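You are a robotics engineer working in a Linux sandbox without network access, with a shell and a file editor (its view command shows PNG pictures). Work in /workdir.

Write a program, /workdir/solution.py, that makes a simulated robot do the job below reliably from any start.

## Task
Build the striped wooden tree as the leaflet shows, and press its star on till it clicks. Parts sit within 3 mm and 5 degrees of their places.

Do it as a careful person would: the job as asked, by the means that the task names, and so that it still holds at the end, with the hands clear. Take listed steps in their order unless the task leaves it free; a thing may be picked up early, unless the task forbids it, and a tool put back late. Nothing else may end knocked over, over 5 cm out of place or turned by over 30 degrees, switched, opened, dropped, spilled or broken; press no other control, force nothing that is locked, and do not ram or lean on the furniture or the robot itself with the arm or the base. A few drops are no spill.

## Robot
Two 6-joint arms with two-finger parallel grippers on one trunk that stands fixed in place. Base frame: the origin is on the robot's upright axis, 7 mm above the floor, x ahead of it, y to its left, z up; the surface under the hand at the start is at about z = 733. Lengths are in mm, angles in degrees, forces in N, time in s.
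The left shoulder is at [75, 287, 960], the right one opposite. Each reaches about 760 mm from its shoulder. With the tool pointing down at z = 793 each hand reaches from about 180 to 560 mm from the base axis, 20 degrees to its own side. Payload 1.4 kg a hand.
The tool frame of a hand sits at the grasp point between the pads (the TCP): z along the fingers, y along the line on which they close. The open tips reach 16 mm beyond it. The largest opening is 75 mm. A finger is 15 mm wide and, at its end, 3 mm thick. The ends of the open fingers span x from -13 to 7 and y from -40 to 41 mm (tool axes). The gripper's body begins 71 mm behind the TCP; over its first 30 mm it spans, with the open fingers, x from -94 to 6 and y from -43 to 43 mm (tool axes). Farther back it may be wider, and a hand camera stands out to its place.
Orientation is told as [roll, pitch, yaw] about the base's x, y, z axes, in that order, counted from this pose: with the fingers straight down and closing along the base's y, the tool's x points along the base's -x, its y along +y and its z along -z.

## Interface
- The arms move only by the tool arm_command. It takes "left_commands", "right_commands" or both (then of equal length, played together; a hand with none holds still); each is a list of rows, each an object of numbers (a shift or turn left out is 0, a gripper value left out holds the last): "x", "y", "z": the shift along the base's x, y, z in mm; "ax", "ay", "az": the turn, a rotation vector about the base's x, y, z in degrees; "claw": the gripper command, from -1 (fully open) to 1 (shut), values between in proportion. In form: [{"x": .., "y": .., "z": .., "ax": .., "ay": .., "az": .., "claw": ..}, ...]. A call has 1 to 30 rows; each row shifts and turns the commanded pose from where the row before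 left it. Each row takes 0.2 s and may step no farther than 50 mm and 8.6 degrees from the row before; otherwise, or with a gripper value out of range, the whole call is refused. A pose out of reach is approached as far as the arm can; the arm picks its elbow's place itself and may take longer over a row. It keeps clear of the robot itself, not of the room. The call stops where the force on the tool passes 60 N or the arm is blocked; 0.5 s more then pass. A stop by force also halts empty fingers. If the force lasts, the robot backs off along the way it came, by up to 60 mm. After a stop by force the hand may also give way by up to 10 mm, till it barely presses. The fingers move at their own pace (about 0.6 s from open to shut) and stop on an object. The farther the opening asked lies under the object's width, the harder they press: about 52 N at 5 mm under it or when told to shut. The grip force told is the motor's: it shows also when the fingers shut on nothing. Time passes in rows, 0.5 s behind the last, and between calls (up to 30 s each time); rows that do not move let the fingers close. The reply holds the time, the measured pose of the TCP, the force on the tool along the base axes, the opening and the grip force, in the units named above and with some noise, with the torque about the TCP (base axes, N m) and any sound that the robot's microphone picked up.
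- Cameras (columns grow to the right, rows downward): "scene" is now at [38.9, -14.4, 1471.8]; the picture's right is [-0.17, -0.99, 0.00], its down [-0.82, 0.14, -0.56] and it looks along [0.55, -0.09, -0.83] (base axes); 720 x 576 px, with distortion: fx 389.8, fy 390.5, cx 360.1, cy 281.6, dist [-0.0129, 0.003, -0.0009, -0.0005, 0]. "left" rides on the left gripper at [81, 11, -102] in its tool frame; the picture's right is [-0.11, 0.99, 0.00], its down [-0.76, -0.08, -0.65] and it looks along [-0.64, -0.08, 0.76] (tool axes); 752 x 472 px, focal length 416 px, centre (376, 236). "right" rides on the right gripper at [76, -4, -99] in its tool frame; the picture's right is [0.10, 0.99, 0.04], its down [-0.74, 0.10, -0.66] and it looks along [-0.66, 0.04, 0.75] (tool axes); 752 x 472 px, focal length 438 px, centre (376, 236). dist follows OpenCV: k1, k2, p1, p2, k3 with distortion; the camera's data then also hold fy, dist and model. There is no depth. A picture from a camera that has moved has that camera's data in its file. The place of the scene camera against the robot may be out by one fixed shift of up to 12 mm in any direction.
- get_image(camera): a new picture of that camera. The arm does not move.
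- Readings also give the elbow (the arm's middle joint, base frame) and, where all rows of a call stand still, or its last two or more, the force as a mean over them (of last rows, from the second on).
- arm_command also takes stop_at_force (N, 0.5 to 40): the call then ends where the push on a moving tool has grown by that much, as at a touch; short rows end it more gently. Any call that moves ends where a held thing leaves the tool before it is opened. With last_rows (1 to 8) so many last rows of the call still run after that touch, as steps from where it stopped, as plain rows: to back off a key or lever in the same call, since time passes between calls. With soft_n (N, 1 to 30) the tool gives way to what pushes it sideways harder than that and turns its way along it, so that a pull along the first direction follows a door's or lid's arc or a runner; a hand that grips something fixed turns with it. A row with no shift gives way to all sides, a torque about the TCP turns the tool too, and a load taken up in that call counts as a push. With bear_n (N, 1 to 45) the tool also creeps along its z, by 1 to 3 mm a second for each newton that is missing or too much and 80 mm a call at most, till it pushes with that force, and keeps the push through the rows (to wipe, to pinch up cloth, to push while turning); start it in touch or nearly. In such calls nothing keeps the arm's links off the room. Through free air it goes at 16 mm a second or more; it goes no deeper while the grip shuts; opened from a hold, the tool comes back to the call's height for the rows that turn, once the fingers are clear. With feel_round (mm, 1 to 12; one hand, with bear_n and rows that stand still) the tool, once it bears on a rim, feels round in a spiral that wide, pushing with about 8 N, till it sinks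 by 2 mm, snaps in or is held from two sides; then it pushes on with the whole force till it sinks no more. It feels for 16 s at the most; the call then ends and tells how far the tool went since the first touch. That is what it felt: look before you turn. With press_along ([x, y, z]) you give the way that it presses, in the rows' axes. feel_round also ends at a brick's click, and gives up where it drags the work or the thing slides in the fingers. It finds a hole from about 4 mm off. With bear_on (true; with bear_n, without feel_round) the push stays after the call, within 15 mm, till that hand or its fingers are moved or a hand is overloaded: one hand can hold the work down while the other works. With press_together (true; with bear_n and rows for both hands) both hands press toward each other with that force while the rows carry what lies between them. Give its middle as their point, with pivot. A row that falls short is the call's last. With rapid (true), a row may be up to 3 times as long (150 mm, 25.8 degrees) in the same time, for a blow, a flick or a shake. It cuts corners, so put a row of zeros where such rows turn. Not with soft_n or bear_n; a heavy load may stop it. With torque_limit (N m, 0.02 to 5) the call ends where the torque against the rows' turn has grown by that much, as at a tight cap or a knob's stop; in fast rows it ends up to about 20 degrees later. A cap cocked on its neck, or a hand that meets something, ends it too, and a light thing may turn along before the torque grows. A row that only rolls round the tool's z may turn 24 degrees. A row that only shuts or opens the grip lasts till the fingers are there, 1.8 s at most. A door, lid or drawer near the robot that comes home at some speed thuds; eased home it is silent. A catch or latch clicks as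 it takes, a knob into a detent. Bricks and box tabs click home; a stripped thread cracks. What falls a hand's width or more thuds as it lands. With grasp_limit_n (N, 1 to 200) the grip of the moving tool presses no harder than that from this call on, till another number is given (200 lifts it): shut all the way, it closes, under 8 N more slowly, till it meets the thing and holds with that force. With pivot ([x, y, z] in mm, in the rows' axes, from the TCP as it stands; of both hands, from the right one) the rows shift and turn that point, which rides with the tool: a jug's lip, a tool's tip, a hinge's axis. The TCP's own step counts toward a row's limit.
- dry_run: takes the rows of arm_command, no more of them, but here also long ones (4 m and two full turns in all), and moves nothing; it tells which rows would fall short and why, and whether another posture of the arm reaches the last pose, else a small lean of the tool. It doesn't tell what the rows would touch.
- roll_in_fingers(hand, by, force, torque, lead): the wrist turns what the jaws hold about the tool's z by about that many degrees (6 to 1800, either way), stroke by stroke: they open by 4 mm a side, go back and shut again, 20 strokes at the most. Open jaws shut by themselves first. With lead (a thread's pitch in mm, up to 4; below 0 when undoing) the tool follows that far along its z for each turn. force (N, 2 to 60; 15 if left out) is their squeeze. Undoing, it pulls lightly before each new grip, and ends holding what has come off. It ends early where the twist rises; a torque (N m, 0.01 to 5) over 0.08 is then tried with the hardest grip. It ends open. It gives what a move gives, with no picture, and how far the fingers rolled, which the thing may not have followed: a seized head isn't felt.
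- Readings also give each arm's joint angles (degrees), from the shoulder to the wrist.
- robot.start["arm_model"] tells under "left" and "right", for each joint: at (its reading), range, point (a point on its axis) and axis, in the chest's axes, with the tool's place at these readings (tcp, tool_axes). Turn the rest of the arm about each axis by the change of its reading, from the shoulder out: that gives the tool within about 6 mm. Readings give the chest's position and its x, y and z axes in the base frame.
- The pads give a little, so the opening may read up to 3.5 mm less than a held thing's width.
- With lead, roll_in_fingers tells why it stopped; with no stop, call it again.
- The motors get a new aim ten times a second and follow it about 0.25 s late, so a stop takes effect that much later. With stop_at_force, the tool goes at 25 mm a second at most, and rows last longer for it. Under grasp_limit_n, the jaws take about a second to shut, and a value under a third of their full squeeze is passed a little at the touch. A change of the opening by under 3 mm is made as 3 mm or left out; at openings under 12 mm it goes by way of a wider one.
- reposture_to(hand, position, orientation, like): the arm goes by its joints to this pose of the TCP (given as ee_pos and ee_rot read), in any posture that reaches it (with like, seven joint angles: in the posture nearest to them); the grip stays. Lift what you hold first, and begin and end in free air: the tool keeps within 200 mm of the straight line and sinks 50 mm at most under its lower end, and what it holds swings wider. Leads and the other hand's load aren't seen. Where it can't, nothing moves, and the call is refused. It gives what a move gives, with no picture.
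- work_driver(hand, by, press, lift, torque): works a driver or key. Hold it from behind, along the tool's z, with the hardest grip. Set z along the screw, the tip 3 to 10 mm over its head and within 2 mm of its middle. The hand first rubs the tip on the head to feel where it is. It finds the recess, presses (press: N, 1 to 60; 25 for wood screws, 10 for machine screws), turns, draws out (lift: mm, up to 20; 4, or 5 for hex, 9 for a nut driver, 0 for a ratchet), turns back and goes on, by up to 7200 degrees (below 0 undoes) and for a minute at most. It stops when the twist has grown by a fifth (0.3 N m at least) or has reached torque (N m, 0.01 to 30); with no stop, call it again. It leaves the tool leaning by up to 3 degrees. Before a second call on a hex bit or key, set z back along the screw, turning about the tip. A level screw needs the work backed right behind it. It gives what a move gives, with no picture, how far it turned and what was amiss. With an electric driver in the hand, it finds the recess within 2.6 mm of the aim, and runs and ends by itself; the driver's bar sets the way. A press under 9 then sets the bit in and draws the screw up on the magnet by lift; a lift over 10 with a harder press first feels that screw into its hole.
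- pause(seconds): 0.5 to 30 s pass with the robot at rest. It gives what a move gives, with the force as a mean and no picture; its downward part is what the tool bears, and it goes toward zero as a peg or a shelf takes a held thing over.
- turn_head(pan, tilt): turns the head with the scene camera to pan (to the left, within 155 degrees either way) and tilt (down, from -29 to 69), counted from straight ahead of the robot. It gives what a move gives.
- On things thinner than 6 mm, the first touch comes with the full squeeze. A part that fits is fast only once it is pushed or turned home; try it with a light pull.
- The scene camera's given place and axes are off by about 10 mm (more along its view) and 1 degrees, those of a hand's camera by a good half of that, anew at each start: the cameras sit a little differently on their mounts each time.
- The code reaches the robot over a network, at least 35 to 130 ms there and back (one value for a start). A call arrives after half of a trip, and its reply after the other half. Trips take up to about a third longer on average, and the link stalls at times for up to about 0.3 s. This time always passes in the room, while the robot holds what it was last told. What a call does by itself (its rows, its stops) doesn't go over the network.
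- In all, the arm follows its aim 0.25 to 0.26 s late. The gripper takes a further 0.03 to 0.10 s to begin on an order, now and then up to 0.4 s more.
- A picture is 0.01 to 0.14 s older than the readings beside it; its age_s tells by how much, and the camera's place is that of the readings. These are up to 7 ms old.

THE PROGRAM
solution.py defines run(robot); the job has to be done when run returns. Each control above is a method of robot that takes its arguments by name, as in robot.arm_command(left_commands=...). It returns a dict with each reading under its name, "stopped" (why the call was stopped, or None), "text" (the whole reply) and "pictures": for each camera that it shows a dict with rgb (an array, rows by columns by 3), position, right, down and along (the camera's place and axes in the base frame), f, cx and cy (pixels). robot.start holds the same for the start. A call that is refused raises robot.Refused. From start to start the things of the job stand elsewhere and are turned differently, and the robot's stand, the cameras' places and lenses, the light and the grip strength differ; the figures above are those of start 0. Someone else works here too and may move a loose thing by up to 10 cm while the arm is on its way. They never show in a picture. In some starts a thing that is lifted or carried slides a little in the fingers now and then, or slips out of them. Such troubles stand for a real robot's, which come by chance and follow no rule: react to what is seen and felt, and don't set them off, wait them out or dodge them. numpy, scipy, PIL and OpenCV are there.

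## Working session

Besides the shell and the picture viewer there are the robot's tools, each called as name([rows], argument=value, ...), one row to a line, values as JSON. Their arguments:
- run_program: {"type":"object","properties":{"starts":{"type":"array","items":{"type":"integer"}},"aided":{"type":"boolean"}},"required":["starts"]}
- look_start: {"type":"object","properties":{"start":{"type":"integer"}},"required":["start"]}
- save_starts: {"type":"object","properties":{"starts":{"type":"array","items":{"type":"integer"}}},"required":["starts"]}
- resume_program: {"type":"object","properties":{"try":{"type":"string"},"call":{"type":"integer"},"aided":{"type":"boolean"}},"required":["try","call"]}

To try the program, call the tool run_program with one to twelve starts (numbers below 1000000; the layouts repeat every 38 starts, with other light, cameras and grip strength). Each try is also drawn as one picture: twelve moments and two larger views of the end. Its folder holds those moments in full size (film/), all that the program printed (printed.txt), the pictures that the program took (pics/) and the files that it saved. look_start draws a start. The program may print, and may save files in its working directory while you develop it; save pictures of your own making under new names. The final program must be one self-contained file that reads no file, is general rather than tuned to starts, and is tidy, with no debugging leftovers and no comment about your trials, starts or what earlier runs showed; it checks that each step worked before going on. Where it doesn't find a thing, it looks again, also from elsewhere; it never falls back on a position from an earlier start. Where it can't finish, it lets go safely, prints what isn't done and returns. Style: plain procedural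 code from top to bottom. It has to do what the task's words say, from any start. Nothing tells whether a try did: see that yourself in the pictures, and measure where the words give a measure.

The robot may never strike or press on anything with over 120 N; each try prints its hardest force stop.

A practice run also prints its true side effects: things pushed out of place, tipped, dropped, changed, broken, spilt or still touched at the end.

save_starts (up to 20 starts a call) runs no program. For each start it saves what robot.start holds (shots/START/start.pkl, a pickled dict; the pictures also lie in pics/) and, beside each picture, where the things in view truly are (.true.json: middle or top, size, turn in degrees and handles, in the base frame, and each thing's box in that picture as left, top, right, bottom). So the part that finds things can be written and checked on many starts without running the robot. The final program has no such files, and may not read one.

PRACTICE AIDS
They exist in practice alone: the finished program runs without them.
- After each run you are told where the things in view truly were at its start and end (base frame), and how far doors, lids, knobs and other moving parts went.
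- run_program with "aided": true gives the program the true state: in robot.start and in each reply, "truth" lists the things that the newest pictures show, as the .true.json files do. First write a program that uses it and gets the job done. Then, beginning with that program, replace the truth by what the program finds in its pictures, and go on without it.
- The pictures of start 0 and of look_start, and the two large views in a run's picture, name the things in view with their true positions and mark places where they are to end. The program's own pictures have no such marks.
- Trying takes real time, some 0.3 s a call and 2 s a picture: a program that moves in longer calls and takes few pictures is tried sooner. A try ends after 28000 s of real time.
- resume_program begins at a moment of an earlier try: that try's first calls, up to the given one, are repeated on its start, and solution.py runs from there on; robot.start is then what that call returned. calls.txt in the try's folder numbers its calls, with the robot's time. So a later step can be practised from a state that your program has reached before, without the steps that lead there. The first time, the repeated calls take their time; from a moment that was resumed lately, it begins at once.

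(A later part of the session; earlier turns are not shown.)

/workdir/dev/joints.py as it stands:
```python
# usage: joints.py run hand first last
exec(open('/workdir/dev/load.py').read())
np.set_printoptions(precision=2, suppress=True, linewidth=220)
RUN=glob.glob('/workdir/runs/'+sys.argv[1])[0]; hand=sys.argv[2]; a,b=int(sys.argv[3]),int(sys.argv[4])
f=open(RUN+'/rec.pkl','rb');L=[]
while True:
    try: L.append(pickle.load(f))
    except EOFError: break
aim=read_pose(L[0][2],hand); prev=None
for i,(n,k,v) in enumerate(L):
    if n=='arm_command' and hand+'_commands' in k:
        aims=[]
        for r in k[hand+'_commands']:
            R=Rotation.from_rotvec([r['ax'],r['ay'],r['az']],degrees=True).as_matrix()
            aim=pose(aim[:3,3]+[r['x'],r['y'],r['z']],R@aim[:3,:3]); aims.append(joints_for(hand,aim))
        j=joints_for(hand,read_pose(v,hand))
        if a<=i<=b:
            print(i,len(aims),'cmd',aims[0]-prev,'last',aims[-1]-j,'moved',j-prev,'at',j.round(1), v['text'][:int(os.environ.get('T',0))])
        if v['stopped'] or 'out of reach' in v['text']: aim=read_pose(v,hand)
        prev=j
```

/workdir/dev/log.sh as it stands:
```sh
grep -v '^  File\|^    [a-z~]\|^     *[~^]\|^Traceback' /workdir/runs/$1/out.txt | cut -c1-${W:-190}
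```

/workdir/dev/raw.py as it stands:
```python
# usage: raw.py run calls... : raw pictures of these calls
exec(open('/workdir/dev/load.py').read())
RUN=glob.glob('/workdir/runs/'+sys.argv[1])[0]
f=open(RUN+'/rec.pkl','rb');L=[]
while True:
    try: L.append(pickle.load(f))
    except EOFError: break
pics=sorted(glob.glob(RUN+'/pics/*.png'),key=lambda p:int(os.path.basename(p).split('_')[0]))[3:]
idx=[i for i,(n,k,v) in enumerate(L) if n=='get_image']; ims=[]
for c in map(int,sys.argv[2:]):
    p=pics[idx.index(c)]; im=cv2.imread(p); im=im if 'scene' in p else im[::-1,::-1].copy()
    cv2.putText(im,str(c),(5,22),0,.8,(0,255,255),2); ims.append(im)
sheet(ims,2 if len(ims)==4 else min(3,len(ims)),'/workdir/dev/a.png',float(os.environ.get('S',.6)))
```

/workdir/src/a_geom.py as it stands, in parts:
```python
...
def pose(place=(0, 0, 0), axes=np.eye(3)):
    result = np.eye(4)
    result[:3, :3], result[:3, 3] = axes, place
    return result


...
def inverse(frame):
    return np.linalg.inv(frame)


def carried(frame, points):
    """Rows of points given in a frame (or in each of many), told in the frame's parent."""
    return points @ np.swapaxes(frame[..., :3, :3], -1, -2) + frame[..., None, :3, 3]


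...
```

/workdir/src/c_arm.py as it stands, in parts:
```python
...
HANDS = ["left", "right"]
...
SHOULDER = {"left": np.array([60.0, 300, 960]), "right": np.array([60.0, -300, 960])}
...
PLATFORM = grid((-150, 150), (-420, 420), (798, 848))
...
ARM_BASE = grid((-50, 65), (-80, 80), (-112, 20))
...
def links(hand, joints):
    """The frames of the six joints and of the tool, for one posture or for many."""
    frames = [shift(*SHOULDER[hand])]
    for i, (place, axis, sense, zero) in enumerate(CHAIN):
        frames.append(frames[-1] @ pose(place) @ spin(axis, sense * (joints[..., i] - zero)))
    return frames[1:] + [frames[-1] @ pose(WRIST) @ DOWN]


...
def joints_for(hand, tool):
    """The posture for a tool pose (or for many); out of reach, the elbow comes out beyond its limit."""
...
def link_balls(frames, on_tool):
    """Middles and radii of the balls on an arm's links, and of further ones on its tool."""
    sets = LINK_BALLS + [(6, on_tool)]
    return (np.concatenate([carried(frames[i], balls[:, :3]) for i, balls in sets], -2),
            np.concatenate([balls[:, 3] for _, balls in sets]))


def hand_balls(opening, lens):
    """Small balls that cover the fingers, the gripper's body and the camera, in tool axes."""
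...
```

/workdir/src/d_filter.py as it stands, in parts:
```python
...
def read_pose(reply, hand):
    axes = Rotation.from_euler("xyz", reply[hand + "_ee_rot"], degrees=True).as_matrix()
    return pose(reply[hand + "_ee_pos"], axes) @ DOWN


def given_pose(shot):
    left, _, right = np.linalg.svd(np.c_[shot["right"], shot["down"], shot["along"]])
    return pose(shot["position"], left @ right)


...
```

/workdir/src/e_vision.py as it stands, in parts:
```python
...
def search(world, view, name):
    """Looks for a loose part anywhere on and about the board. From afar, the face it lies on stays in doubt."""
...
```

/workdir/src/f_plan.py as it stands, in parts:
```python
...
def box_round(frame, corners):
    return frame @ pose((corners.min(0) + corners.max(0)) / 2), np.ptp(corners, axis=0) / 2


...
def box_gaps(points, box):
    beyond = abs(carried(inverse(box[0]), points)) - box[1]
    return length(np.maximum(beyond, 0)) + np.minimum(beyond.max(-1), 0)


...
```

run_program(starts=[195,197,199,201,203,212])

```text
start 195: the program ran to its end; ended at 1745 s after 943 calls; force stops 0; side effects: none; picture: runs/026_start195/film.png
truly, at the start (base frame, mm): tree foot middle [515.0, -63.0, 850.0], turned 22.0 degrees; tree trunk middle [490.0, 81.0, 763.0], turned -145.0 degrees; green tree slat middle [376.0, -227.0, 759.0], turned -169.0 degrees; red tree slat middle [510.0, 262.0, 759.0], turned -103.0 degrees; teal tree slat middle [585.0, -292.0, 759.0], turned -165.0 degrees; orange tree slat middle [377.0, 250.0, 759.0], turned -100.0 degrees; cream tree slat middle [582.0, 198.0, 759.0], turned -56.0 degrees; purple tree slat middle [528.0, -195.0, 759.0], turned -27.0 degrees; blue tree slat middle [329.0, 275.0, 759.0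], turned 70.0 degrees; pink tree slat middle [310.0, -345.0, 759.0], turned 0.0 degrees; tree star middle [363.0, -84.0, 783.0], turned 86.0 degrees; tree parts board middle [450.0, 6.0, 752.0], turned -94.0 degrees
truly, at the end (base frame, mm): tree foot middle [377.0, 24.0, 850.0], turned 0.0 degrees; tree trunk middle [377.0, 24.0, 786.0], turned 0.0 degrees; green tree slat middle [377.0, 24.0, 807.0], turned -179.0 degrees; red tree slat middle [377.0, 24.0, 824.0], turned 180.0 degrees; teal tree slat middle [377.0, 24.0, 841.0], turned 180.0 degrees; orange tree slat middle [377.0, 24.0, 858.0], turned 179.0 degrees; cream tree slat middle [377.0, 24.0, 875.0], turned 0.0 degrees; purple tree slat middle [377.0, 24.0, 893.0], turned 0.0 degrees; blue tree slat middle [377.0, 24.0, 910.0], turned -1.0 degrees; pink tree slat middle [377.0, 24.0, 927.0], turned 0.0 degrees; tree star middle [468.0, -390.0, 756.0], turned 161.0 degrees
Not done; not on the tree: star

start 197: the program ran to its end; ended at 1591 s after 852 calls; force stops 0; side effects: none; picture: runs/026_start197/film.png
truly, at the start (base frame, mm): tree foot middle [490.0, 79.0, 838.0], turned 46.0 degrees; tree trunk middle [366.0, 143.0, 753.0], turned -9.0 degrees; green tree slat middle [460.0, 258.0, 749.0], turned -80.0 degrees; red tree slat middle [571.0, -262.0, 749.0], turned -27.0 degrees; teal tree slat middle [348.0, -117.0, 749.0], turned -34.0 degrees; orange tree slat middle [284.0, 59.0, 749.0], turned -79.0 degrees; cream tree slat middle [521.0, 264.0, 749.0], turned 105.0 degrees; purple tree slat middle [536.0, -131.0, 749.0], turned -69.0 degrees; blue tree slat middle [289.0, 238.0, 749.0], turned -105.0 degrees; pink tree slat middle [539.0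, -57.0, 749.0], turned 76.0 degrees; tree star middle [338.0, -45.0, 772.0], turned 108.0 degrees; tree parts board middle [427.0, 39.0, 742.0], turned -86.0 degrees
truly, at the end (base frame, mm): tree foot middle [402.0, 52.0, 838.0], turned 2.0 degrees; green tree slat middle [402.0, 52.0, 796.0], turned 2.0 degrees; red tree slat middle [402.0, 52.0, 813.0], turned 2.0 degrees; teal tree slat middle [402.0, 52.0, 830.0], turned 2.0 degrees; orange tree slat middle [402.0, 52.0, 847.0], turned 2.0 degrees; cream tree slat middle [402.0, 52.0, 864.0], turned -177.0 degrees; purple tree slat middle [402.0, 52.0, 881.0], turned 2.0 degrees; blue tree slat middle [402.0, 52.0, 898.0], turned 3.0 degrees; pink tree slat middle [402.0, 52.0, 915.0], turned 3.0 degrees; tree star middle [276.0, -95.0, 746.0], turned -161.0 degrees; painted t-shirt middle [537.0, 628.0, 767.0], its own corners (two of the hem, then the upper outer ends) [[615.0, 640.0, 736.0], [544.0, 625.0, 736.0], [478.0, 721.0, 736.0], [599.0, 557.0, 736.0]], the middle of its top edge [451.0, 641.0, 740.0], 20% lying open
Not done; not on the tree: star

start 199: the program ran to its end; ended at 1170 s after 630 calls; force stops 0; side effects: none; picture: runs/026_start199/film.png
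truly, at the start (base frame, mm): tree foot middle [471.0, 87.0, 845.0], turned 55.0 degrees; tree trunk middle [338.0, 121.0, 755.0], turned -98.0 degrees; green tree slat middle [482.0, -72.0, 751.0], turned 164.0 degrees; red tree slat middle [429.0, 256.0, 751.0], turned 127.0 degrees; teal tree slat middle [537.0, -205.0, 751.0], turned 109.0 degrees; orange tree slat middle [277.0, 256.0, 751.0], turned 123.0 degrees; cream tree slat middle [522.0, 305.0, 751.0], turned 119.0 degrees; purple tree slat middle [364.0, -307.0, 751.0], turned 147.0 degrees; blue tree slat middle [344.0, 334.0, 751.0], turned 100.0 degrees; pink tree slat middle [445.0, -200.0, 751.0], turned -126.0 degrees; tree star middle [343.0, -67.0, 775.0], turned 111.0 degrees; tree parts board middle [424.0, 56.0, 743.0], turned -82.0 degrees; tree leaflet middle [708.0, 53.0, 868.0], turned -82.0 degrees
truly, at the end (base frame, mm): tree foot middle [409.0, 52.0, 845.0], turned 34.0 degrees; tree trunk middle [409.0, 52.0, 779.0], turned -146.0 degrees; green tree slat middle [409.0, 52.0, 801.0], turned -146.0 degrees; red tree slat middle [409.0, 52.0, 819.0], turned 34.0 degrees; teal tree slat middle [409.0, 52.0, 837.0], turned -146.0 degrees; orange tree slat middle [408.0, 52.0, 855.0], turned 34.0 degrees; cream tree slat middle [515.0, 274.0, 754.0], turned 114.0 degrees; purple tree slat middle [409.0, 52.0, 873.0], turned -147.0 degrees; blue tree slat middle [409.0, 53.0, 891.0], turned 34.0 degrees; pink tree slat middle [445.0, -200.0, 751.0], turned -126.0 degrees; tree star middle [343.0, -67.0, 775.0], turned 111.0 degrees
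Not done; not on the tree: blue, pink, star

start 201: the program ran to its end; ended at 965 s after 527 calls; force stops 0; side effects: none; picture: runs/026_start201/film.png
truly, at the start (base frame, mm): tree foot middle [442.0, -127.0, 858.0], turned 5.0 degrees; tree trunk middle [284.0, -173.0, 768.0], turned -137.0 degrees; green tree slat middle [431.0, 112.0, 764.0], turned -115.0 degrees; red tree slat middle [297.0, -319.0, 764.0], turned -117.0 degrees; teal tree slat middle [454.0, -433.0, 764.0], turned 72.0 degrees; orange tree slat middle [263.0, 47.0, 764.0], turned -92.0 degrees; cream tree slat middle [518.0, 31.0, 764.0], turned -64.0 degrees; purple tree slat middle [434.0, -239.0, 764.0], turned -126.0 degrees; blue tree slat middle [281.0, 182.0, 764.0], turned -82.0 degrees; pink tree slat middle [358.0, -418.0, 764.0], turned -136.0 degrees; tree star middle [268.0, -242.0, 789.0], turned 74.0 degrees; tree parts board middle [354.0, -155.0, 757.0], turned -101.0 degrees; tree leaflet middle [682.0, -190.0, 882.0], turned -104.0 degrees
truly, at the end (base frame, mm): tree foot middle [406.0, -13.0, 858.0], turned -18.0 degrees; tree trunk middle [406.0, -13.0, 792.0], turned 160.0 degrees; green tree slat middle [406.0, -13.0, 814.0], turned -20.0 degrees; red tree slat middle [406.0, -13.0, 831.0], turned 160.0 degrees; teal tree slat middle [406.0, -13.0, 849.0], turned -17.0 degrees; orange tree slat middle [406.0, -13.0, 867.0], turned -19.0 degrees; cream tree slat middle [406.0, -13.0, 885.0], turned -19.0 degrees; purple tree slat middle [406.0, -13.0, 903.0], turned 161.0 degrees; blue tree slat middle [406.0, -13.0, 921.0], turned -19.0 degrees; pink tree slat middle [406.0, -13.0, 938.0], turned 162.0 degrees; tree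 star middle [406.0, -13.0, 982.0], turned 162.0 degrees; tree parts board middle [393.0, -148.0, 757.0], turned -101.0 degrees
The tree is built and its star has clicked on.

start 203: the program ran to its end; ended at 918 s after 527 calls; force stops 0; side effects: none; picture: runs/026_start203/film.png
truly, at the start (base frame, mm): tree foot middle [477.0, -56.0, 845.0], turned 179.0 degrees; tree trunk middle [347.0, -47.0, 755.0], turned -74.0 degrees; green tree slat middle [478.0, 217.0, 752.0], turned -67.0 degrees; red tree slat middle [495.0, -346.0, 752.0], turned -72.0 degrees; teal tree slat middle [487.0, -182.0, 752.0], turned 14.0 degrees; orange tree slat middle [317.0, 253.0, 752.0], turned -102.0 degrees; cream tree slat middle [564.0, 118.0, 752.0], turned -106.0 degrees; purple tree slat middle [309.0, -343.0, 752.0], turned -91.0 degrees; blue tree slat middle [412.0, 178.0, 752.0], turned 59.0 degrees; pink tree slat middle [302.0, -129.0, 752.0], turned -137.0 degrees; tree star middle [349.0, -163.0, 776.0], turned -94.0 degrees; tree parts board middle [431.0, -48.0, 744.0], turned -92.0 degrees
truly, at the end (base frame, mm): tree foot middle [393.0, 61.0, 845.0], turned -180.0 degrees; tree trunk middle [394.0, 61.0, 779.0], turned -180.0 degrees; green tree slat middle [393.0, 61.0, 801.0], turned 0.0 degrees; red tree slat middle [393.0, 61.0, 818.0], turned 0.0 degrees; teal tree slat middle [394.0, 61.0, 836.0], turned 1.0 degrees; orange tree slat middle [394.0, 61.0, 854.0], turned -180.0 degrees; cream tree slat middle [394.0, 61.0, 872.0], turned -180.0 degrees; purple tree slat middle [394.0, 61.0, 890.0], turned 0.0 degrees; blue tree slat middle [394.0, 61.0, 907.0], turned -180.0 degrees; pink tree slat middle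 [394.0, 61.0, 925.0], turned -180.0 degrees; tree star middle [393.0, 61.0, 969.0], turned -179.0 degrees
The tree is built and its star has clicked on.

start 212: the program ran to its end; ended at 710 s after 409 calls; force stops 0; side effects: none; picture: runs/026_start212/film.png
truly, at the start (base frame, mm): tree foot middle [507.0, 58.0, 857.0], turned -13.0 degrees; tree trunk middle [375.0, 15.0, 768.0], turned 3.0 degrees; green tree slat middle [384.0, -374.0, 764.0], turned 155.0 degrees; red tree slat middle [454.0, -225.0, 764.0], turned -36.0 degrees; teal tree slat middle [464.0, 205.0, 764.0], turned -83.0 degrees; orange tree slat middle [288.0, 255.0, 764.0], turned 161.0 degrees; cream tree slat middle [415.0, 253.0, 764.0], turned 83.0 degrees; purple tree slat middle [308.0, -188.0, 764.0], turned -80.0 degrees; blue tree slat middle [289.0, 65.0, 764.0], turned 113.0 degrees; pink tree slat middle [398.0, -133.0, 764.0], turned 55.0 degrees; tree star middle [314.0, -82.0, 788.0], turned 92.0 degrees; tree parts board middle [400.0, -20.0, 757.0], turned -98.0 degrees; tree leaflet middle [684.0, -30.0, 882.0], turned -101.0 degrees
truly, at the end (base frame, mm): tree foot middle [474.0, 5.0, 857.0], turned 1.0 degrees; tree trunk middle [474.0, 5.0, 791.0], turned -180.0 degrees; green tree slat middle [474.0, 6.0, 813.0], turned -179.0 degrees; red tree slat middle [474.0, 5.0, 831.0], turned 0.0 degrees; teal tree slat middle [474.0, 6.0, 848.0], turned 1.0 degrees; orange tree slat middle [288.0, 255.0, 764.0], turned 161.0 degrees; cream tree slat middle [415.0, 253.0, 764.0], turned 83.0 degrees; purple tree slat middle [308.0, -188.0, 764.0], turned -80.0 degrees; blue tree slat middle [289.0, 65.0, 764.0], turned 113.0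 degrees; pink tree slat middle [398.0, -133.0, 764.0], turned 55.0 degrees; tree star middle [313.0, -82.0, 788.0], turned 92.0 degrees
Not done; not on the tree: orange, cream, purple, blue, pink, star
```

```bash
cd /workdir; for s in 199 212; do echo == $s; W=150 sh dev/log.sh 026_start$s | grep 'SETB\|>>>\|Error\| move\|drag\|scan\|make_way\|put_down\|===\|search.*\(cream\|orange\)' | head -48; done
```

```text
== 199
  30    60 move foot
  42    84  put_down left foot
  75   150 === DROPPED trunk
  79   159 make_way trunk
  79   159  move trunk
  89   181    SETBACK the trunk part is not at the fingers
  94   192 make_way trunk
  94   192  move trunk
 108   217   put_down left trunk
 212   404  >>> [('stopped', 'stopped in row 8 (left hand): the held thing left the tool; the commanded pose is now the measured one')]
 212   404  SETBACK stopped in row 8 (left hand): the held thing left the tool
 361   660   >>> [('stopped', 'stopped in row 8 (left hand): the held thing left the tool; the commanded pose is now the measured one')]
 361   660   SETBACK stopped in row 8 (left hand): the held thing left the tool
 365   667 search scene cream True (array([507.2, 279.1, 743.1]), 118, 2)
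 368   674  search left cream True (array([506.8, 280.2, 743.3]), 118, 1)
 383   696   >>> [('stopped', 'stopped in row 7 (left hand): the held thing left the tool; the commanded pose is now the measured one')]
 383   696   SETBACK stopped in row 7 (left hand): the held thing left the tool
 415   748  SETBACK the purple part does not show in its place
 433   785   >>> [('stopped', 'stopped in row 20 (left hand): the held thing left the tool; the commanded pose is now the measured one')]
 433   785   SETBACK stopped in row 20 (left hand): the held thing left the tool
 493   870  SETBACK the blue part does not show in its place
 498   884 scan blue
 503   895 make_way blue
 503   895  move blue
 507   907    SETBACK the blue part is not where it was
 510   915 scan blue
 547   990  SETBACK the blue part can't be found
 549   992 scan blue
 557  1009  SETBACK the blue part is not where it was
 559  1013 scan blue
 567  1030  SETBACK the blue part is not where it was
 569  1034 scan blue
 577  1051  SETBACK the blue part is not where it was
 579  1056 scan blue
 584  1066 make_way blue
 584  1066  move blue
 588  1078    SETBACK the blue part is not where it was
 591  1087 scan blue
 599  1103  SETBACK the blue part is not where it was
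 601  1107 scan blue
 609  1124  SETBACK the blue part is not where it was
 611  1128 scan blue
 619  1144  SETBACK the blue part is not where it was
 621  1149 scan blue
 629  1165  SETBACK the blue part is not where it was
== 212
  31    58 move foot
  43    84  put_down left foot
  78   142 === DROPPED trunk
 241   428   >>> [('left hand out of reach, approached as far as the arm can', "row 5 (row 5: the arm would meet the robot's body; short by 3.0 mm and
 241   428   SETBACK the left arm fell short
 252   446   >>> [('left hand out of reach, approached as far as the arm can', "row 6 (row 6: the arm would meet the robot's body; short by 3.0 mm and
 252   446   SETBACK the left arm fell short
 263   464   >>> [('left hand out of reach, approached as far as the arm can', "row 1 (row 1: the arm would meet the robot's body; short by 5.0 mm and
 263   464   SETBACK the left arm fell short
 274   482   >>> [('left hand out of reach, approached as far as the arm can', "row 6 (row 6: the arm would meet the robot's body; short by 3.0 mm and
 274   482   SETBACK the left arm fell short
 285   500   >>> [('left hand out of reach, approached as far as the arm can', "row 5 (row 5: the arm would meet the robot's body; short by 3.0 mm and
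 285   500   SETBACK the left arm fell short
 296   518   >>> [('left hand out of reach, approached as far as the arm can', "row 7 (row 7: the arm would meet the robot's body; short by 5.0 mm and
 296   518   SETBACK the left arm fell short
 307   537   >>> [('left hand out of reach, approached as far as the arm can', "row 8 (row 8: the arm would meet the robot's body; short by 5.0 mm and
 307   537   SETBACK the left arm fell short
 318   556   >>> [('left hand out of reach, approached as far as the arm can', "row 6 (row 6: the arm would meet the robot's body; short by 4.0 mm and
 318   556   SETBACK the left arm fell short
 329   575   >>> [('left hand out of reach, approached as far as the arm can', "row 5 (row 5: the arm would meet the robot's body; short by 3.0 mm and
 329   575   SETBACK the left arm fell short
 340   593   >>> [('left hand out of reach, approached as far as the arm can', "row 6 (row 6: the arm would meet the robot's body; short by 3.0 mm and
 340   593   SETBACK the left arm fell short
 351   611   >>> [('left hand out of reach, approached as far as the arm can', "row 6 (row 6: the arm would meet the robot's body; short by 4.0 mm and
 351   611   SETBACK the left arm fell short
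 362   628   >>> [('left hand out of reach, approached as far as the arm can', "row 1 (row 1: the arm would meet the robot's body; short by 4.0 mm and
 362   628   SETBACK the left arm fell short
 373   646   >>> [('left hand out of reach, approached as far as the arm can', "row 1 (row 1: the arm would meet the robot's body; short by 5.0 mm and
 373   646   SETBACK the left arm fell short
 384   665   >>> [('left hand out of reach, approached as far as the arm can', "row 6 (row 6: the arm would meet the robot's body; short by 4.0 mm and
 384   665   SETBACK the left arm fell short
 395   684   >>> [('left hand out of reach, approached as far as the arm can', "row 7 (row 7: the arm would meet the robot's body; short by 5.0 mm and
 395   684   SETBACK the left arm fell short
 406   703   >>> [('left hand out of reach, approached as far as the arm can', "row 6 (row 6: the arm would meet the robot's body; short by 3.0 mm and
 406   703   SETBACK the left arm fell short
```

```bash
cd /workdir && W=170 sh dev/log.sh 026_start199 | awk '($1>=356 && $1<=365) || ($1>=378 && $1<=390) || ($1>=410 && $1<=420)'; W=330 sh dev/log.sh 026_start212 | awk '$1>=232 && $1<=243'; python dev/joints.py 026_start212 left 239 241;  S=1 python dev/raw.py 026_start199 387
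```

```text
 357   653  settled left True [0.3 1.2 1.6 1.9 0.2 0.2]
 358   655 fingers 0 23.5 56.8
 359   657 slid [-1.8 -1.2 -2.4  0.   0.2 -0. ] F [0.1, -0.5, -2.0]
 360   657 look left 9 cream:0.92/3 inhand [21.4  0.1 19.7]
 360   657 thread left cream
 360   657  line_up left cream
 361   660   >>> [('stopped', 'stopped in row 8 (left hand): the held thing left the tool; the commanded pose is now the measured one')]
 361   660   SETBACK stopped in row 8 (left hand): the held thing left the tool
 362   661 forget cream
 365   667 look scene 8 !teal:0.37/0 !red:0.49/1 
 365   667 forget cream
 365   667 search scene cream True (array([507.2, 279.1, 743.1]), 118, 2)
 365   667 approach left cream
 378   689 fingers 0 23.1 57.3
 379   692 slid [-1.7 -0.7 -2.8 -0.1  0.6 -0.1] F [-0.4, -0.2, -1.3]
 380   692 look left 10 cream:0.74/3 inhand [38.4 -0.3 19.3]
 382   693 look scene 9 !teal:0.39/0 !red:0.47/1 cream:0.88/5 inhand [38.9 -0.4 19.5]
 382   693 thread left cream
 382   693  line_up left cream
 383   696   >>> [('stopped', 'stopped in row 7 (left hand): the held thing left the tool; the commanded pose is now the measured one')]
 383   696   SETBACK stopped in row 7 (left hand): the held thing left the tool
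 384   697 forget cream
 387   703 look scene 8 !teal:0.37/0 !red:0.46/0 
 388   703 look scene 9 !teal:0.40/0 !red:0.47/0 
 388   703 approach right purple
 410   740  look left 9 purple:0.98/6 !cream:0.40/1 inhand [26.4 -0.3 19.6] post [-0.7 -0.7 -9.1 -1.8  1.3 -0.1]
 411   745  slid [-0.9 -0.  -0.4 -0.1  0.1 -0.2] F [0.5, -0.4, 0.5]
 411   745  let_go right purple
 412   746   fingers 43 43.0 0.1
 413   748  forget purple
 414   748  look left 8 !cream:0.34/6 
 414   748  forget purple
 415   748  look right 4 !purple:0.12/2 !trunk:0.12/0 !cream:0.27/3 
 415   748  forget purple
 415   748  SETBACK the purple part does not show in its place
 419   761 look scene 8 !purple:0.04/4 !red:0.39/0 !cream:0.45/1 
 420   761 look scene 9 !red:0.37/0 !cream:0.32/3 
 420   761 approach left blue
 234   416 look scene 10  
 234   416 approach left orange
 237   421  look left 4  
 238   422  fingers 44 43.7 0.0
 240   426  look left 9  
 241   428   >>> [('left hand out of reach, approached as far as the arm can', "row 5 (row 5: the arm would meet the robot's body; short by 3.0 mm and 0.0 degrees)")]
 241   428   SETBACK the left arm fell short
239 13 cmd [ 0.04 -1.66  1.42 -2.01  1.16 -0.09] last [ 0.16 -0.49  0.89 -1.34  0.57 -0.03] moved [  0.72 -23.03  38.49 -63.16   6.6   -0.5 ] at [-10.4 -18.8 162.3  -3.6  95.5  11.3] 
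241 24 cmd [ 0.04  1.58  0.55 -1.19  0.08  0.02] last [ -0.36  27.59   2.55 -30.52  -0.96  -0.83] moved [-0.02  0.71 -0.02 -0.06  0.06  0.09] at [-10.5 -18.1 162.2  -3.7  95.6  11.4] 
```

```bash
cd /workdir && cat dev/t11.py; python dev/t11.py '026_*' | cut -c1-260 | head -24
```

```text
exec(open('/workdir/dev/load.py').read())
import re
np.set_printoptions(precision=1, suppress=True, linewidth=220)
for run in sorted(glob.glob('/workdir/runs/'+sys.argv[1])):
  f=open(run+'/rec.pkl','rb');L=[]
  while True:
    try: L.append(pickle.load(f))
    except EOFError: break
  for hand in HANDS:
    aim=read_pose(L[0][2],hand)
    for i,(n,k,v) in enumerate(L):
        if n=='reposture_to' and k['hand']==hand: aim=read_pose({hand+'_ee_pos':k['position'],hand+'_ee_rot':k['orientation']},hand)
        if n=='arm_command' and hand+'_commands' in k:
            out=[]
            for r in k[hand+'_commands']:
                R=Rotation.from_rotvec([r['ax'],r['ay'],r['az']],degrees=True).as_matrix()
                aim=pose(aim[:3,3]+[r['x'],r['y'],r['z']],R@aim[:3,:3]); out.append(np.r_[aim[:3,3],joints_for(hand,aim)])
            m=re.search(r'\(row (\d+): .*',v['text']) or re.search(r'stopped in row (\d+).*(blocked|force).*?;',v['text'])
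            if m:
                kk=int(m.group(1)); print(run[-10:],hand,i,m.group(0)); print('   ',out[kk-1],'at',v[hand+'_ee_pos'],v[hand+'_joint angles'])
            if 'out of reach' in v['text']: aim=read_pose(v,hand)
        if v.get('stopped'): aim=read_pose(v,hand)
6_start212 left 241 (row 5: the arm would meet the robot's body; short by 3.0 mm and 0.0 degrees)
    [303.3 249.  821.7 -10.6 -14.5 163.7  -8.2  94.7  10.6] at [304.3, 247.2, 834.7] [10.5, -18.1, 0.0, 162.2, -3.7, 84.4, -11.4]
6_start212 left 252 (row 6: the arm would meet the robot's body; short by 3.0 mm and 0.0 degrees)
    [304.7 248.6 817.2 -10.7 -12.6 163.9 -10.3  94.6  10.6] at [306.5, 247.3, 836.1] [10.6, -18.1, 0.0, 162.1, -4.1, 85.0, -11.0]
6_start212 left 263 (row 1: the arm would meet the robot's body; short by 5.0 mm and 1.0 degrees)
    [303.2 249.8 830.   -9.9 -17.2 162.9  -5.   95.6  11.4] at [306.1, 249.1, 836.0] [10.0, -18.4, 0.0, 162.3, -4.0, 84.4, -11.3]
6_start212 left 274 (row 6: the arm would meet the robot's body; short by 3.0 mm and 0.0 degrees)
    [304.5 248.3 818.7 -10.6 -13.2 163.9  -9.8  94.8  10.5] at [305.0, 248.2, 834.4] [10.6, -17.8, 0.0, 161.9, -3.5, 84.9, -11.4]
6_start212 left 285 (row 5: the arm would meet the robot's body; short by 3.0 mm and 0.0 degrees)
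    [303.  248.9 820.9 -10.5 -14.3 163.8  -8.5  94.8  10.6] at [306.5, 247.7, 836.4] [10.4, -18.3, 0.0, 162.2, -4.0, 84.6, -11.4]
6_start212 left 296 (row 7: the arm would meet the robot's body; short by 5.0 mm and 0.0 degrees)
    [295.9 253.1 812.  -10.3 -10.5 160.5  -2.8  94.3  11.1] at [296.0, 253.0, 821.4] [10.5, -13.2, 0.0, 159.6, 0.5, 85.9, -11.6]
6_start212 left 307 (row 8: the arm would meet the robot's body; short by 5.0 mm and 0.0 degrees)
    [297.1 252.8 810.1 -10.5  -9.8 160.8  -4.1  94.1  11.1] at [297.0, 251.6, 822.9] [10.4, -13.6, 0.0, 159.6, 0.5, 85.4, -11.4]
6_start212 left 318 (row 6: the arm would meet the robot's body; short by 4.0 mm and 0.0 degrees)
    [304.6 247.9 818.6 -10.7 -13.1 163.9  -9.9  94.8  10.5] at [306.3, 249.8, 835.1] [10.1, -17.8, 0.0, 161.9, -3.6, 84.9, -11.2]
6_start212 left 329 (row 5: the arm would meet the robot's body; short by 3.0 mm and 0.0 degrees)
    [304.5 248.7 821.9 -10.5 -14.2 163.6  -8.6  94.9  10.6] at [305.6, 249.0, 835.4] [10.1, -18.1, 0.0, 162.1, -3.7, 84.6, -11.3]
6_start212 left 340 (row 6: the arm would meet the robot's body; short by 3.0 mm and 0.0 degrees)
    [304.4 247.9 817.7 -10.7 -12.8 163.9 -10.   94.8  10.6] at [305.5, 247.7, 835.0] [10.7, -17.9, 0.0, 162.1, -3.9, 85.2, -11.2]
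6_start212 left 351 (row 6: the arm would meet the robot's body; short by 4.0 mm and 0.0 degrees)
    [304.  248.6 818.9 -10.6 -13.5 164.2 -10.   94.6  10.4] at [305.0, 247.8, 836.0] [10.4, -18.5, 0.0, 162.3, -3.8, 84.6, -11.3]
6_start212 left 362 (row 1: the arm would meet the robot's body; short by 4.0 mm and 1.0 degrees)
    [301.8 248.9 829.5 -10.3 -17.2 163.   -4.7  95.4  11.4] at [305.5, 248.1, 835.0] [10.3, -18.0, 0.0, 162.2, -3.8, 84.6, -11.4]
```

View /workdir/dev/a.png

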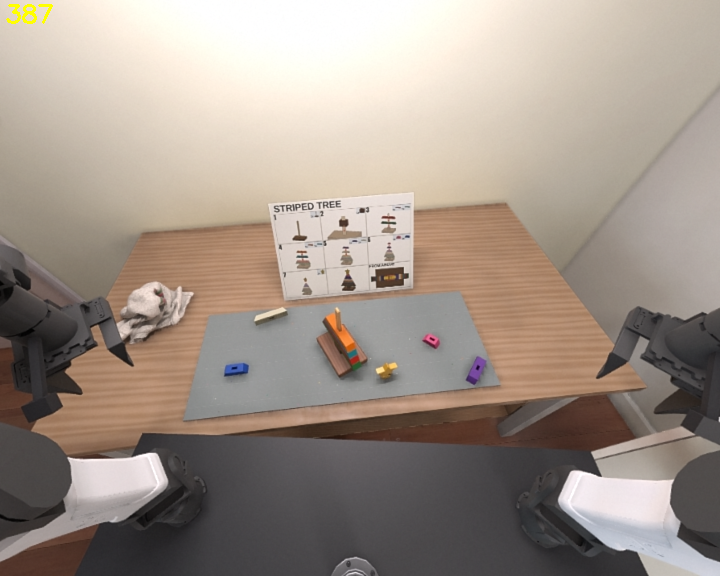

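```bash
cd /workdir && cat > dev/t13.py <<'EOF'
exec(open('/workdir/dev/load.py').read())
import re
np.set_printoptions(precision=1, suppress=True, linewidth=220)
for run in sorted(glob.glob('/workdir/runs/'+sys.argv[1])):
  if not os.path.exists(run+'/rec.pkl'): continue
  f=open(run+'/rec.pkl','rb');L=[]
  while True:
    try: L.append(pickle.load(f))
    except EOFError: break
  for hand in HANDS:
    aim=read_pose(L[0][2],hand); lens=inverse(aim)@given_pose(L[0][2]['pictures'][hand]); c=0
    for i,(n,k,v) in enumerate(L):
        if n=='reposture_to' and k['hand']==hand: aim=read_pose({hand+'_ee_pos':k['position'],hand+'_ee_rot':k['orientation']},hand)
        if n=='arm_command' and hand+'_commands' in k:
            out=[]
            for r in k[hand+'_commands']:
                R=Rotation.from_rotvec([r.get('ax',0),r.get('ay',0),r.get('az',0)],degrees=True).as_matrix()
                aim=pose(aim[:3,3]+[r.get('x',0),r.get('y',0),r.get('z',0)],R@aim[:3,:3]); out.append(joints_for(hand,aim))
            m=re.search(r'\(row (\d+): .*body; short by (\S+)',v['text'])
            if m and c<7:
                c+=1
                J=out[int(m.group(1))-1]; mid,rad=link_balls(links(hand,J),hand_balls(v[hand+'_grip_width'],lens)); s=''
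                for nm,b in (('plat',PLATFORM),('base',SHOULDER[hand]+ARM_BASE)):
                    g=(box_gaps(mid,box_round(np.eye(4),b))-rad); j=g[4:].argmin()+4; s+=' %s %.1f ball %d/%d %s'%(nm,g[j],j,len(g),mid[j])
                print(run[-12:],hand,i,'short',m.group(2),J,s,'lens',lens[:3,3])
            if 'out of reach' in v['text']: aim=read_pose(v,hand)
        if v.get('stopped'): aim=read_pose(v,hand)
EOF
python dev/t13.py '026_*'
```

```text
026_start212 left 241 short 3.0 [-10.6 -14.5 163.7  -8.2  94.7  10.6]  plat 9.6 ball 313/314 [180.2 306.  853. ] base 34.2 ball 313/314 [180.2 306.  853. ] lens [  77.9    8.  -100.2]
026_start212 left 252 short 3.0 [-10.7 -12.6 163.9 -10.3  94.6  10.6]  plat 10.7 ball 313/314 [181.7 305.6 848.6] base 35.7 ball 313/314 [181.7 305.6 848.6] lens [  77.9    8.  -100.2]
026_start212 left 263 short 5.0 [ -9.9 -17.2 162.9  -5.   95.6  11.4]  plat 11.9 ball 313/314 [180.5 308.  860.5] base 34.5 ball 313/314 [180.5 308.  860.5] lens [  77.9    8.  -100.2]
026_start212 left 274 short 3.0 [-10.6 -13.2 163.9  -9.8  94.8  10.5]  plat 10.5 ball 313/314 [181.5 305.4 849.7] base 35.5 ball 313/314 [181.5 305.4 849.7] lens [  77.9    8.  -100.2]
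026_start212 left 285 short 3.0 [-10.5 -14.3 163.8  -8.5  94.8  10.6]  plat 9.3 ball 313/314 [180.  306.  852.2] base 34.0 ball 313/314 [180.  306.  852.2] lens [  77.9    8.  -100.2]
026_start212 left 296 short 5.0 [-10.3 -10.5 160.5  -2.8  94.3  11.1]  plat 7.3 ball 313/314 [176.7 308.7 857.4] base 30.7 ball 313/314 [176.7 308.7 857.4] lens [  77.9    8.  -100.2]
026_start212 left 307 short 5.0 [-10.5  -9.8 160.8  -4.1  94.1  11.1]  plat 7.4 ball 313/314 [177.6 308.4 854.9] base 31.6 ball 313/314 [177.6 308.4 854.9] lens [  77.9    8.  -100.2]
```

```bash
cd /workdir && python dev/t13.py '0[012][0-57-9]_*' | cut -c1-170 | head -20; python - <<'EOF'
exec(open('/workdir/dev/load.py').read())
for h in HANDS:
    P=[]
    for st in range(60):
        s=pickle.load(open(f'/workdir/shots/{st}/start.pkl','rb')); L=inverse(read_pose(s,h))@given_pose(s['pictures'][h]); P.append(np.r_[L[:3,3],carried(L,np.array([[0,0,-12.]]))[0]])
    P=np.array(P); print(h,P.mean(0),P.std(0),P.min(0),P.max(0))
EOF
```

```text
/013_start17 right 273 short 16.0 [75.2 53.4 69.1 15.7 90.9  5.3]  plat 1.1 ball 313/314 [172.1 142.3 847.8] base 110.5 ball 4/314 [ 110.1 -109.9 1091.2] lens [  84.2   -
s/022_start6 right 354 short 3.0 [ 37.8  15.5 130.4  41.4  70.4 -14.9]  plat 14.9 ball 22/314 [ 165.9 -121.8  815.3] base 38.5 ball 313/314 [ 184.5 -229.3  919.1] lens [ 
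s/022_start6 right 363 short 17.0 [ 36.8   9.  127.9  50.2  70.9 -14.9]  plat 16.0 ball 22/314 [ 166.6 -127.4  852. ] base 36.5 ball 313/314 [ 182.5 -234.8  956.4] lens [
s/022_start6 right 374 short 6.0 [ 37.6  17.1 131.8  37.7  70.9 -14.7]  plat 16.7 ball 22/314 [ 167.7 -123.   801.9] base 38.3 ball 313/314 [ 184.3 -230.5  906.1] lens [ 
s/022_start6 right 383 short 12.0 [ 36.8   8.5 127.4  50.7  69.9 -14.8]  plat 17.7 ball 22/314 [ 166.6 -123.8  856.6] base 36.6 ball 313/314 [ 182.6 -233.1  959. ] lens [
s/022_start6 right 394 short 4.0 [ 37.   12.7 129.1  44.7  70.2 -15.3]  plat 19.0 ball 22/314 [ 170.  -122.   831.2] base 40.7 ball 313/314 [ 186.7 -230.9  933.8] lens [ 
s/022_start6 right 405 short 5.0 [ 37.8  16.9 130.5  38.8  69.8 -14.7]  plat 18.9 ball 22/314 [ 169.9 -116.7  807.9] base 41.2 ball 313/314 [ 187.2 -226.2  909.9] lens [ 
left [  80.39    6.83 -101.94   87.64    7.56 -111.44] [3.25 3.85 1.86 3.32 3.71 1.84] [  74.46    0.14 -105.49   81.77    1.1  -115.24] [  86.84   12.96  -99.17   94.13   13.13 -108.16]
right [  81.29   -7.35 -101.45   88.54   -7.96 -110.96] [3.37 3.56 1.81 3.38 3.61 1.84] [  74.61  -12.9  -105.05   81.78  -14.08 -114.48] [  87.65   -0.5   -95.5    95.09   -0.75 -104.86]
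```

```bash
cd /workdir && for s in 195 197 201 203; do echo == $s; W=120 sh dev/log.sh 026_start$s | grep 'SETB\|>>>\|Error\|drag\|scan\|put_down\|===\|thread.*star\|thread.*trunk' | grep -v ">>> \[('stopped\|>>> \[('[a-z]* hand out" | head -40; done
```

```text
== 195
  45    86  put_down left foot
  70   135 === DROPPED trunk
  85   162 thread left trunk
 475   817 === DROPPED star
 492   844   put_down right star
 506   873    SETBACK the star part is not where it was
 515   892    SETBACK the star part is not where it was
 529   920   put_down right star
 557   969   put_down right star
 576  1004   put_down right star
 595  1041  drag star
 631  1109   SETBACK the fingers did not close on the star part
 648  1138   SETBACK the fingers did not close on the star part
 662  1163    SETBACK the star part is not at the fingers
 679  1191   put_down right star
 698  1227   put_down right star
 718  1265  drag star
 734  1301  drag star
 750  1334  drag star
 768  1375  drag star
 784  1407  drag star
 810  1454   put_down right star
 831  1492   put_down right star
 850  1528  drag star
 853  1536    SETBACK the star part is not where it was
 855  1542  drag star
 858  1551    SETBACK the star part is not where it was
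 860  1557  drag star
 863  1566    SETBACK the star part is not where it was
 865  1572  drag star
 868  1581    SETBACK the star part is not where it was
 870  1586  drag star
 876  1598    SETBACK the star part is not where it was
 879  1604  drag star
 882  1613    SETBACK the star part is not where it was
 884  1619  drag star
 890  1631    SETBACK the star part is not where it was
 893  1637  drag star
 902  1655    SETBACK the star part is not at the fingers
 906  1662  drag star
== 197
  42    77  put_down left foot
  63   112 put_down left trunk
  83   144 thread left trunk
 408   717 === DROPPED star
 424   744   put_down right star
 445   786   put_down right star
 465   827   put_down right star
 487   865  SETBACK the star part lies elsewhere than was thought
 493   878    SETBACK the star part is not where it was
 496   886 scan star
 526   945    SETBACK the star part is not where it was
 529   952 scan star
 564  1019    SETBACK the star part is not where it was
 568  1030 scan star
 599  1090    SETBACK the star part is not where it was
 602  1097 scan star
 637  1161  SETBACK the star part can't be found
 639  1163 scan star
 673  1229    SETBACK the star part is not where it was
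 676  1237 scan star
 707  1298    SETBACK the star part is not where it was
 710  1306 scan star
 739  1361    SETBACK the star part is not where it was
 743  1372 scan star
 780  1442    SETBACK the star part is not where it was
 783  1450 scan star
 813  1510    SETBACK the star part is not where it was
 817  1521 scan star
 850  1583    SETBACK the star part is not where it was
== 201
  43    89  put_down left foot
  71   143 === DROPPED trunk
  87   172 thread right trunk
 107   204    >>> [('heard', 'thud')]
 242   442  SETBACK the teal part does not show in its place
 253   475  SETBACK the orange part lies elsewhere than was thought
 460   838 === DROPPED star
 477   866   put_down right star
 499   907 thread left star
 512   932   >>> [('heard', 'snap')]
 518   940  SETBACK the star part does not show in its place
 525   959    SETBACK the star part is not where it was
== 203
  44    86  put_down left foot
  64   120 put_down right trunk
  87   160 thread left trunk
 438   769 === DROPPED star
 455   800   put_down right star
 478   844 thread left star
 518   898   >>> [('heard', 'snap')]
```

```bash
cd /workdir && W=130 sh dev/log.sh 026_start195 | awk '($1>=475 && $1<=596)' | grep 'search\|SETB\|fingers 0\|inhand\|settled star' ; echo;  W=130 sh dev/log.sh 026_start197 | awk '($1>=408 && $1<=530)' | grep 'search.*True\|SETB\|fingers 0\|inhand\|settled star'
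```

```text
 478   824 search scene star True (array([ 451.6, -153.8,  755.1]), -172, 90)
 481   830    search right star True (array([ 453.2, -152.2,  755.1]), -172, 90)
 490   842   fingers 0 30.7 58.3
 492   844   look right 1 star:0.71/0 inhand [-0.   9.7 26. ]
 494   849    look right 4 star:0.66/1 inhand [-0.   9.5 25.7]
 495   852    settled star True [-0.8  0.4  0.8  0.1  0.2  0.1]
 500   861 search scene star True (array([ 478. , -148. ,  755.1]), -70, 90)
 503   868    search right star True (array([ 477.7, -147.7,  755. ]), -70, 90)
 506   873    search right star False 
 506   873    SETBACK the star part is not where it was
 509   880 search scene star True (array([ 477.9, -148.2,  755. ]), -70, 90)
 512   887    search right star True (array([ 477.5, -147.6,  755. ]), -70, 90)
 515   892    search right star False 
 515   892    SETBACK the star part is not where it was
 518   899 search scene star True (array([ 477.8, -148.3,  755. ]), -70, 90)
 521   906    search right star True (array([ 477.5, -147.8,  754.9]), -70, 90)
 524   911    search right star True (array([ 478.2, -148. ,  754.7]), -70, 90)
 527   917   fingers 0 29.8 57.4
 529   920   look right 7 star:0.86/3 inhand [-0.4 11.7 30. ]
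 532   929    look right 1 star:0.88/3 inhand [-0.3 11.6 29.5]
 539   939    settled star True [ 0.6  0.8  2.  -1.5 -0.4  0.5]
 544   949 search scene star True (array([ 449.2, -155.1,  754.7]), -160, 90)
 547   956    search right star True (array([ 450.2, -151.6,  754.7]), -160, 90)
 555   967   fingers 0 30.7 57.8
 557   969   look right 1 star:0.73/1 inhand [-0.2 11.1 26.7]
 559   974    look right 1 star:0.78/2 inhand [-0.4 11.1 26.8]
 560   976    settled star True [-1.3  1.3 -0.6  0.   0.1  0.2]
 565   986 search scene star True (array([ 497.8, -232.7,  754.7]), -80, 90)
 568   992    search right star True (array([ 497.3, -232.5,  754.7]), -80, 90)
 574  1002   fingers 0 29.8 56.3
 576  1004   look right 1 star:0.76/1 inhand [-0.  11.1 30.3]
 579  1013    look right 1 star:0.81/6 inhand [ 0.  10.5 29. ]
 590  1029    settled star False [ 2.8 -0.5  7.8 -0.1  0.9 -0.6]
 595  1041 search scene star True (array([ 473. , -324.2,  754.6]), -4, 90)

 413   728 search scene star True (array([ 462.4, -284.5,  747.9]), 1, 90)
 416   734    search right star True (array([ 463.4, -284.8,  747.9]), 1, 90)
 422   742   fingers 0 30.8 52.3
 424   744   look right 1 star:0.60/6 inhand [ 0.4 10.3 20.1]
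 427   752    look right 8 star:0.56/0 inhand [ 0.4 10.4 19.9]
 428   756    settled star True [-3.6 -2.3 -1.7 -0.5  0.3  0. ]
 433   767 search scene star True (array([ 343.3, -168.4,  748. ]), -149, 90)
 436   773    search right star True (array([ 342.5, -168.2,  748. ]), -149, 90)
 443   784   fingers 0 30.8 52.7
 445   786   look right 1 star:0.89/2 inhand [ 0.4  9.2 28.9]
 448   793    look right 10 star:0.78/5 inhand [ 0.3  9.8 27.7]
 449   797    settled star True [-0.5  0.1 -0.3 -0.1  0.2  0.1]
 454   807 search scene star True (array([ 457.4, -104.5,  748. ]), -64, 90)
 457   814    search right star True (array([ 456.9, -104.5,  748. ]), -65, 90)
 463   824   fingers 0 29.6 53.1
 465   827   look right 10 star:0.89/1 inhand [ 0.1 11.6 30.3]
 468   835    look right 2 star:0.54/2 inhand [-0.  11.7 29.1]
 479   850    settled star False [ 3.   1.5  2.4 -1.8 -0.8  1.2]
 487   865  search right star True (array([ 287.4, -124.6,  747.8]), -160, 90)
 487   865  SETBACK the star part lies elsewhere than was thought
 493   878    SETBACK the star part is not where it was
 520   931  search right star True (array([ 287.7, -125.3,  747.7]), -158, 90)
 526   945    SETBACK the star part is not where it was
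```

```bash
cd /workdir && python dev/replay.py 026_start195 506 492; cp dev/a.png dev/b.png; python dev/replay.py 026_start197 487 493; python - <<'EOF'
import cv2,numpy as np
a,b=cv2.imread('/workdir/dev/a.png'),cv2.imread('/workdir/dev/b.png'); print(a.shape,b.shape)
cv2.imwrite('/workdir/dev/a.png',cv2.resize(np.vstack([b,a]),None,fx=.75,fy=.75,interpolation=cv2.INTER_AREA))
EOF
for s in 201 203; do W=150 sh dev/log.sh 026_start$s | sed -n '/DROPPED star/,$p' | grep 'search\|SETB\|fingers 0\|inhand\|settled star\|>>>\|!star' | cut -c1-4,11-| head -28; done
```

```text
(472, 1504, 3) (472, 1504, 3)
 463 search scene star True (array([ 375.6, -296. ,  758.4]), -179, 90)
 466    search right star True (array([ 375.1, -297.1,  758.4]), -180, 90)
 475   fingers 0 31.1 49.8
 477   look right 3 star:0.59/4 inhand [ 0.5  9.5 25.1]
 479    look right 7 star:0.57/2 inhand [ 0.5  9.3 25.5]
 480    settled star True [-2.5 -2.2  0.2 -0.4  0.1 -0. ]
 486 search scene star True (array([ 283.7, -130.6,  758.3]), -152, 90)
 490  search left star True (array([ 284. , -130.8,  758.3]), -153, 90)
 497 fingers 0 31.1 50.0
 499 look left 1 star:0.77/4 !foot:0.88/44 inhand [-0.2 11.3 29.8]
 503   look left 10 !green:0.50/2 star:0.75/2 inhand [-0.2 11.5 29.8] post [ 1.  -1.3 29.9 -0.2 -0.1 -1.1]
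 504   look right 11 star:0.86/6 inhand [-0.1 11.6 29.9] post [ 0.6 -1.8 29.2 -0.  -0.4 -1. ]
 505   settled star True [-0.1 -0.5 -0.1 -0.  -0.2  0. ]
 506   look left 11 star:0.76/0 inhand [-0.1 11.4 29.8] post [ 0.3 -0.5  6.5 -0.1  0.  -0.2]
 507   look right 11 star:0.87/7 inhand [-0.1 11.4 29.7] post [ 0.2 -0.7  6.5 -0.1 -0.1 -0.2]
 510  look left 11 star:0.75/0 inhand [-0.1 11.4 29.9] post [ -0.4   0.9 -10.4   0.2   2.7  -0.3]
 511  look right 11 star:0.88/6 inhand [-0.  11.3 29.7] post [ -0.4   0.8 -10.2   0.2   2.6  -0.3]
 512   >>> [('heard', 'snap')]
 518  look left 2 !star:0.17/2 !green:0.35/0 !blue:0.07/2 !purple:0.08/5 !red:0.69/4 !pink:0.09/7 !orange:0.64/4 !trunk:0.50/6 !cream:0.10/2 
 518  SETBACK the star part does not show in its place
 522 look scene 2 !star:0.48/86 !green:0.15/0 !teal:0.12/0 !blue:0.22/0 !purple:0.20/0 !red:0.15/0 !pink:0.36/0 !orange:0.11/0 !cream:0.40/0 
 522 search scene star True (array([534.8,  -8.3, 750.4]), 16, 0)
 525    search right star False 
 525    SETBACK the star part is not where it was
 527 search scene foot True (array([403.6, -16.4, 750.4]), 161, 0)
 441 search scene star True (array([332.6, -60.9, 750.4]), 41, 90)
 445    search right star True (array([332.4, -62. , 750.4]), 43, 90)
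 453   fingers 0 31.7 53.4
 455   look right 6 star:0.58/2 inhand [ 0.3 10.  28.3]
 458    look right 6 star:0.46/3 inhand [ 0.4 10.1 28.5]
 459    settled star True [ 0.6  0.3 -0.9 -0.2  0.3 -0.1]
 464 search scene star True (array([422. , -41.3, 750.5]), -56, 90)
 468  search left star True (array([420.9, -40.9, 750.5]), -55, 90)
 476 fingers 0 31.5 53.2
 478 look left 8 star:0.57/3 inhand [-0.3 10.9 27.5]
 483   look left 10 star:0.74/5 !trunk:0.06/0 inhand [-0.5 10.  27.7] post [-2.3  0.1 26.5  3.2 -0.  -0.3]
 484   look right 11 star:0.88/7 inhand [-0.5  9.9 27.4] post [-2.4 -0.2 26.8  3.3  0.4 -0.3]
 488   settled star True [ 0.5 -0.2 -1.8 -0.5 -0.2 -0.3]
 489   look left 9 !star:0.26/4 !trunk:0.41/0 inhand [-0.5  9.9 27.5] post [ 0.  -0.7  5.6 -0.3 -0.5 -0.5]
 490   look right 11 star:0.95/3 inhand [-3.3 16.3 27.3] post [ 0.3 -7.2  5.5  0.2  0.6 -7.6]
 496   settled star True [-0.2 -0.   2.2  1.1  0.5 -0.7]
 497   look left 8 !pink:0.42/4 !star:0.36/52 !trunk:0.32/0 inhand [-3.3 16.3 27.2] post [-0.5 -0.1  9.   1.3  0.4 -0.7]
 498   look right 11 star:0.92/9 inhand [-0.8 10.6 27.5] post [-0.8  4.3  9.2 -1.6 -1.   6.2]
 503   settled star True [ 0.4  0.3 -2.6 -0.7 -0.4  0.5]
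 504   look left 10 star:0.44/1 !trunk:0.38/1 inhand [-0.6 10.3 27.9] post [ 0.5  1.3  4.6 -1.7 -0.7  0.9]
 505   look right 11 star:0.87/12 inhand [-0.7 10.4 27.9] post [ 0.5  1.   4.2 -1.5 -0.4  0.8]
 509   settled star True [-0.5 -0.5 -1.5 -0.9 -0.6  0.8]
 510   look left 11 star:0.64/0 inhand [-0.6 10.3 28.2] post [-0.6  0.6  5.5 -1.2 -0.8  1.1]
 511   look right 11 star:0.82/8 inhand [-0.7 10.3 27.9] post [-0.6  0.4  5.7 -1.1 -0.5  1.1]
 515  look left 11 star:0.65/1 inhand [-0.5 10.  28.2] post [ 0.2 -1.3 -9.7 -1.9  1.6  0.9]
 516  look right 11 star:0.93/9 inhand [-0.6 10.1 28.1] post [ 0.  -1.5 -9.7 -1.7  1.9  0.9]
 518   >>> [('heard', 'snap')]
 524  look left 8 !star:0.40/17 !pink:0.47/3 !orange:0.38/2 
```

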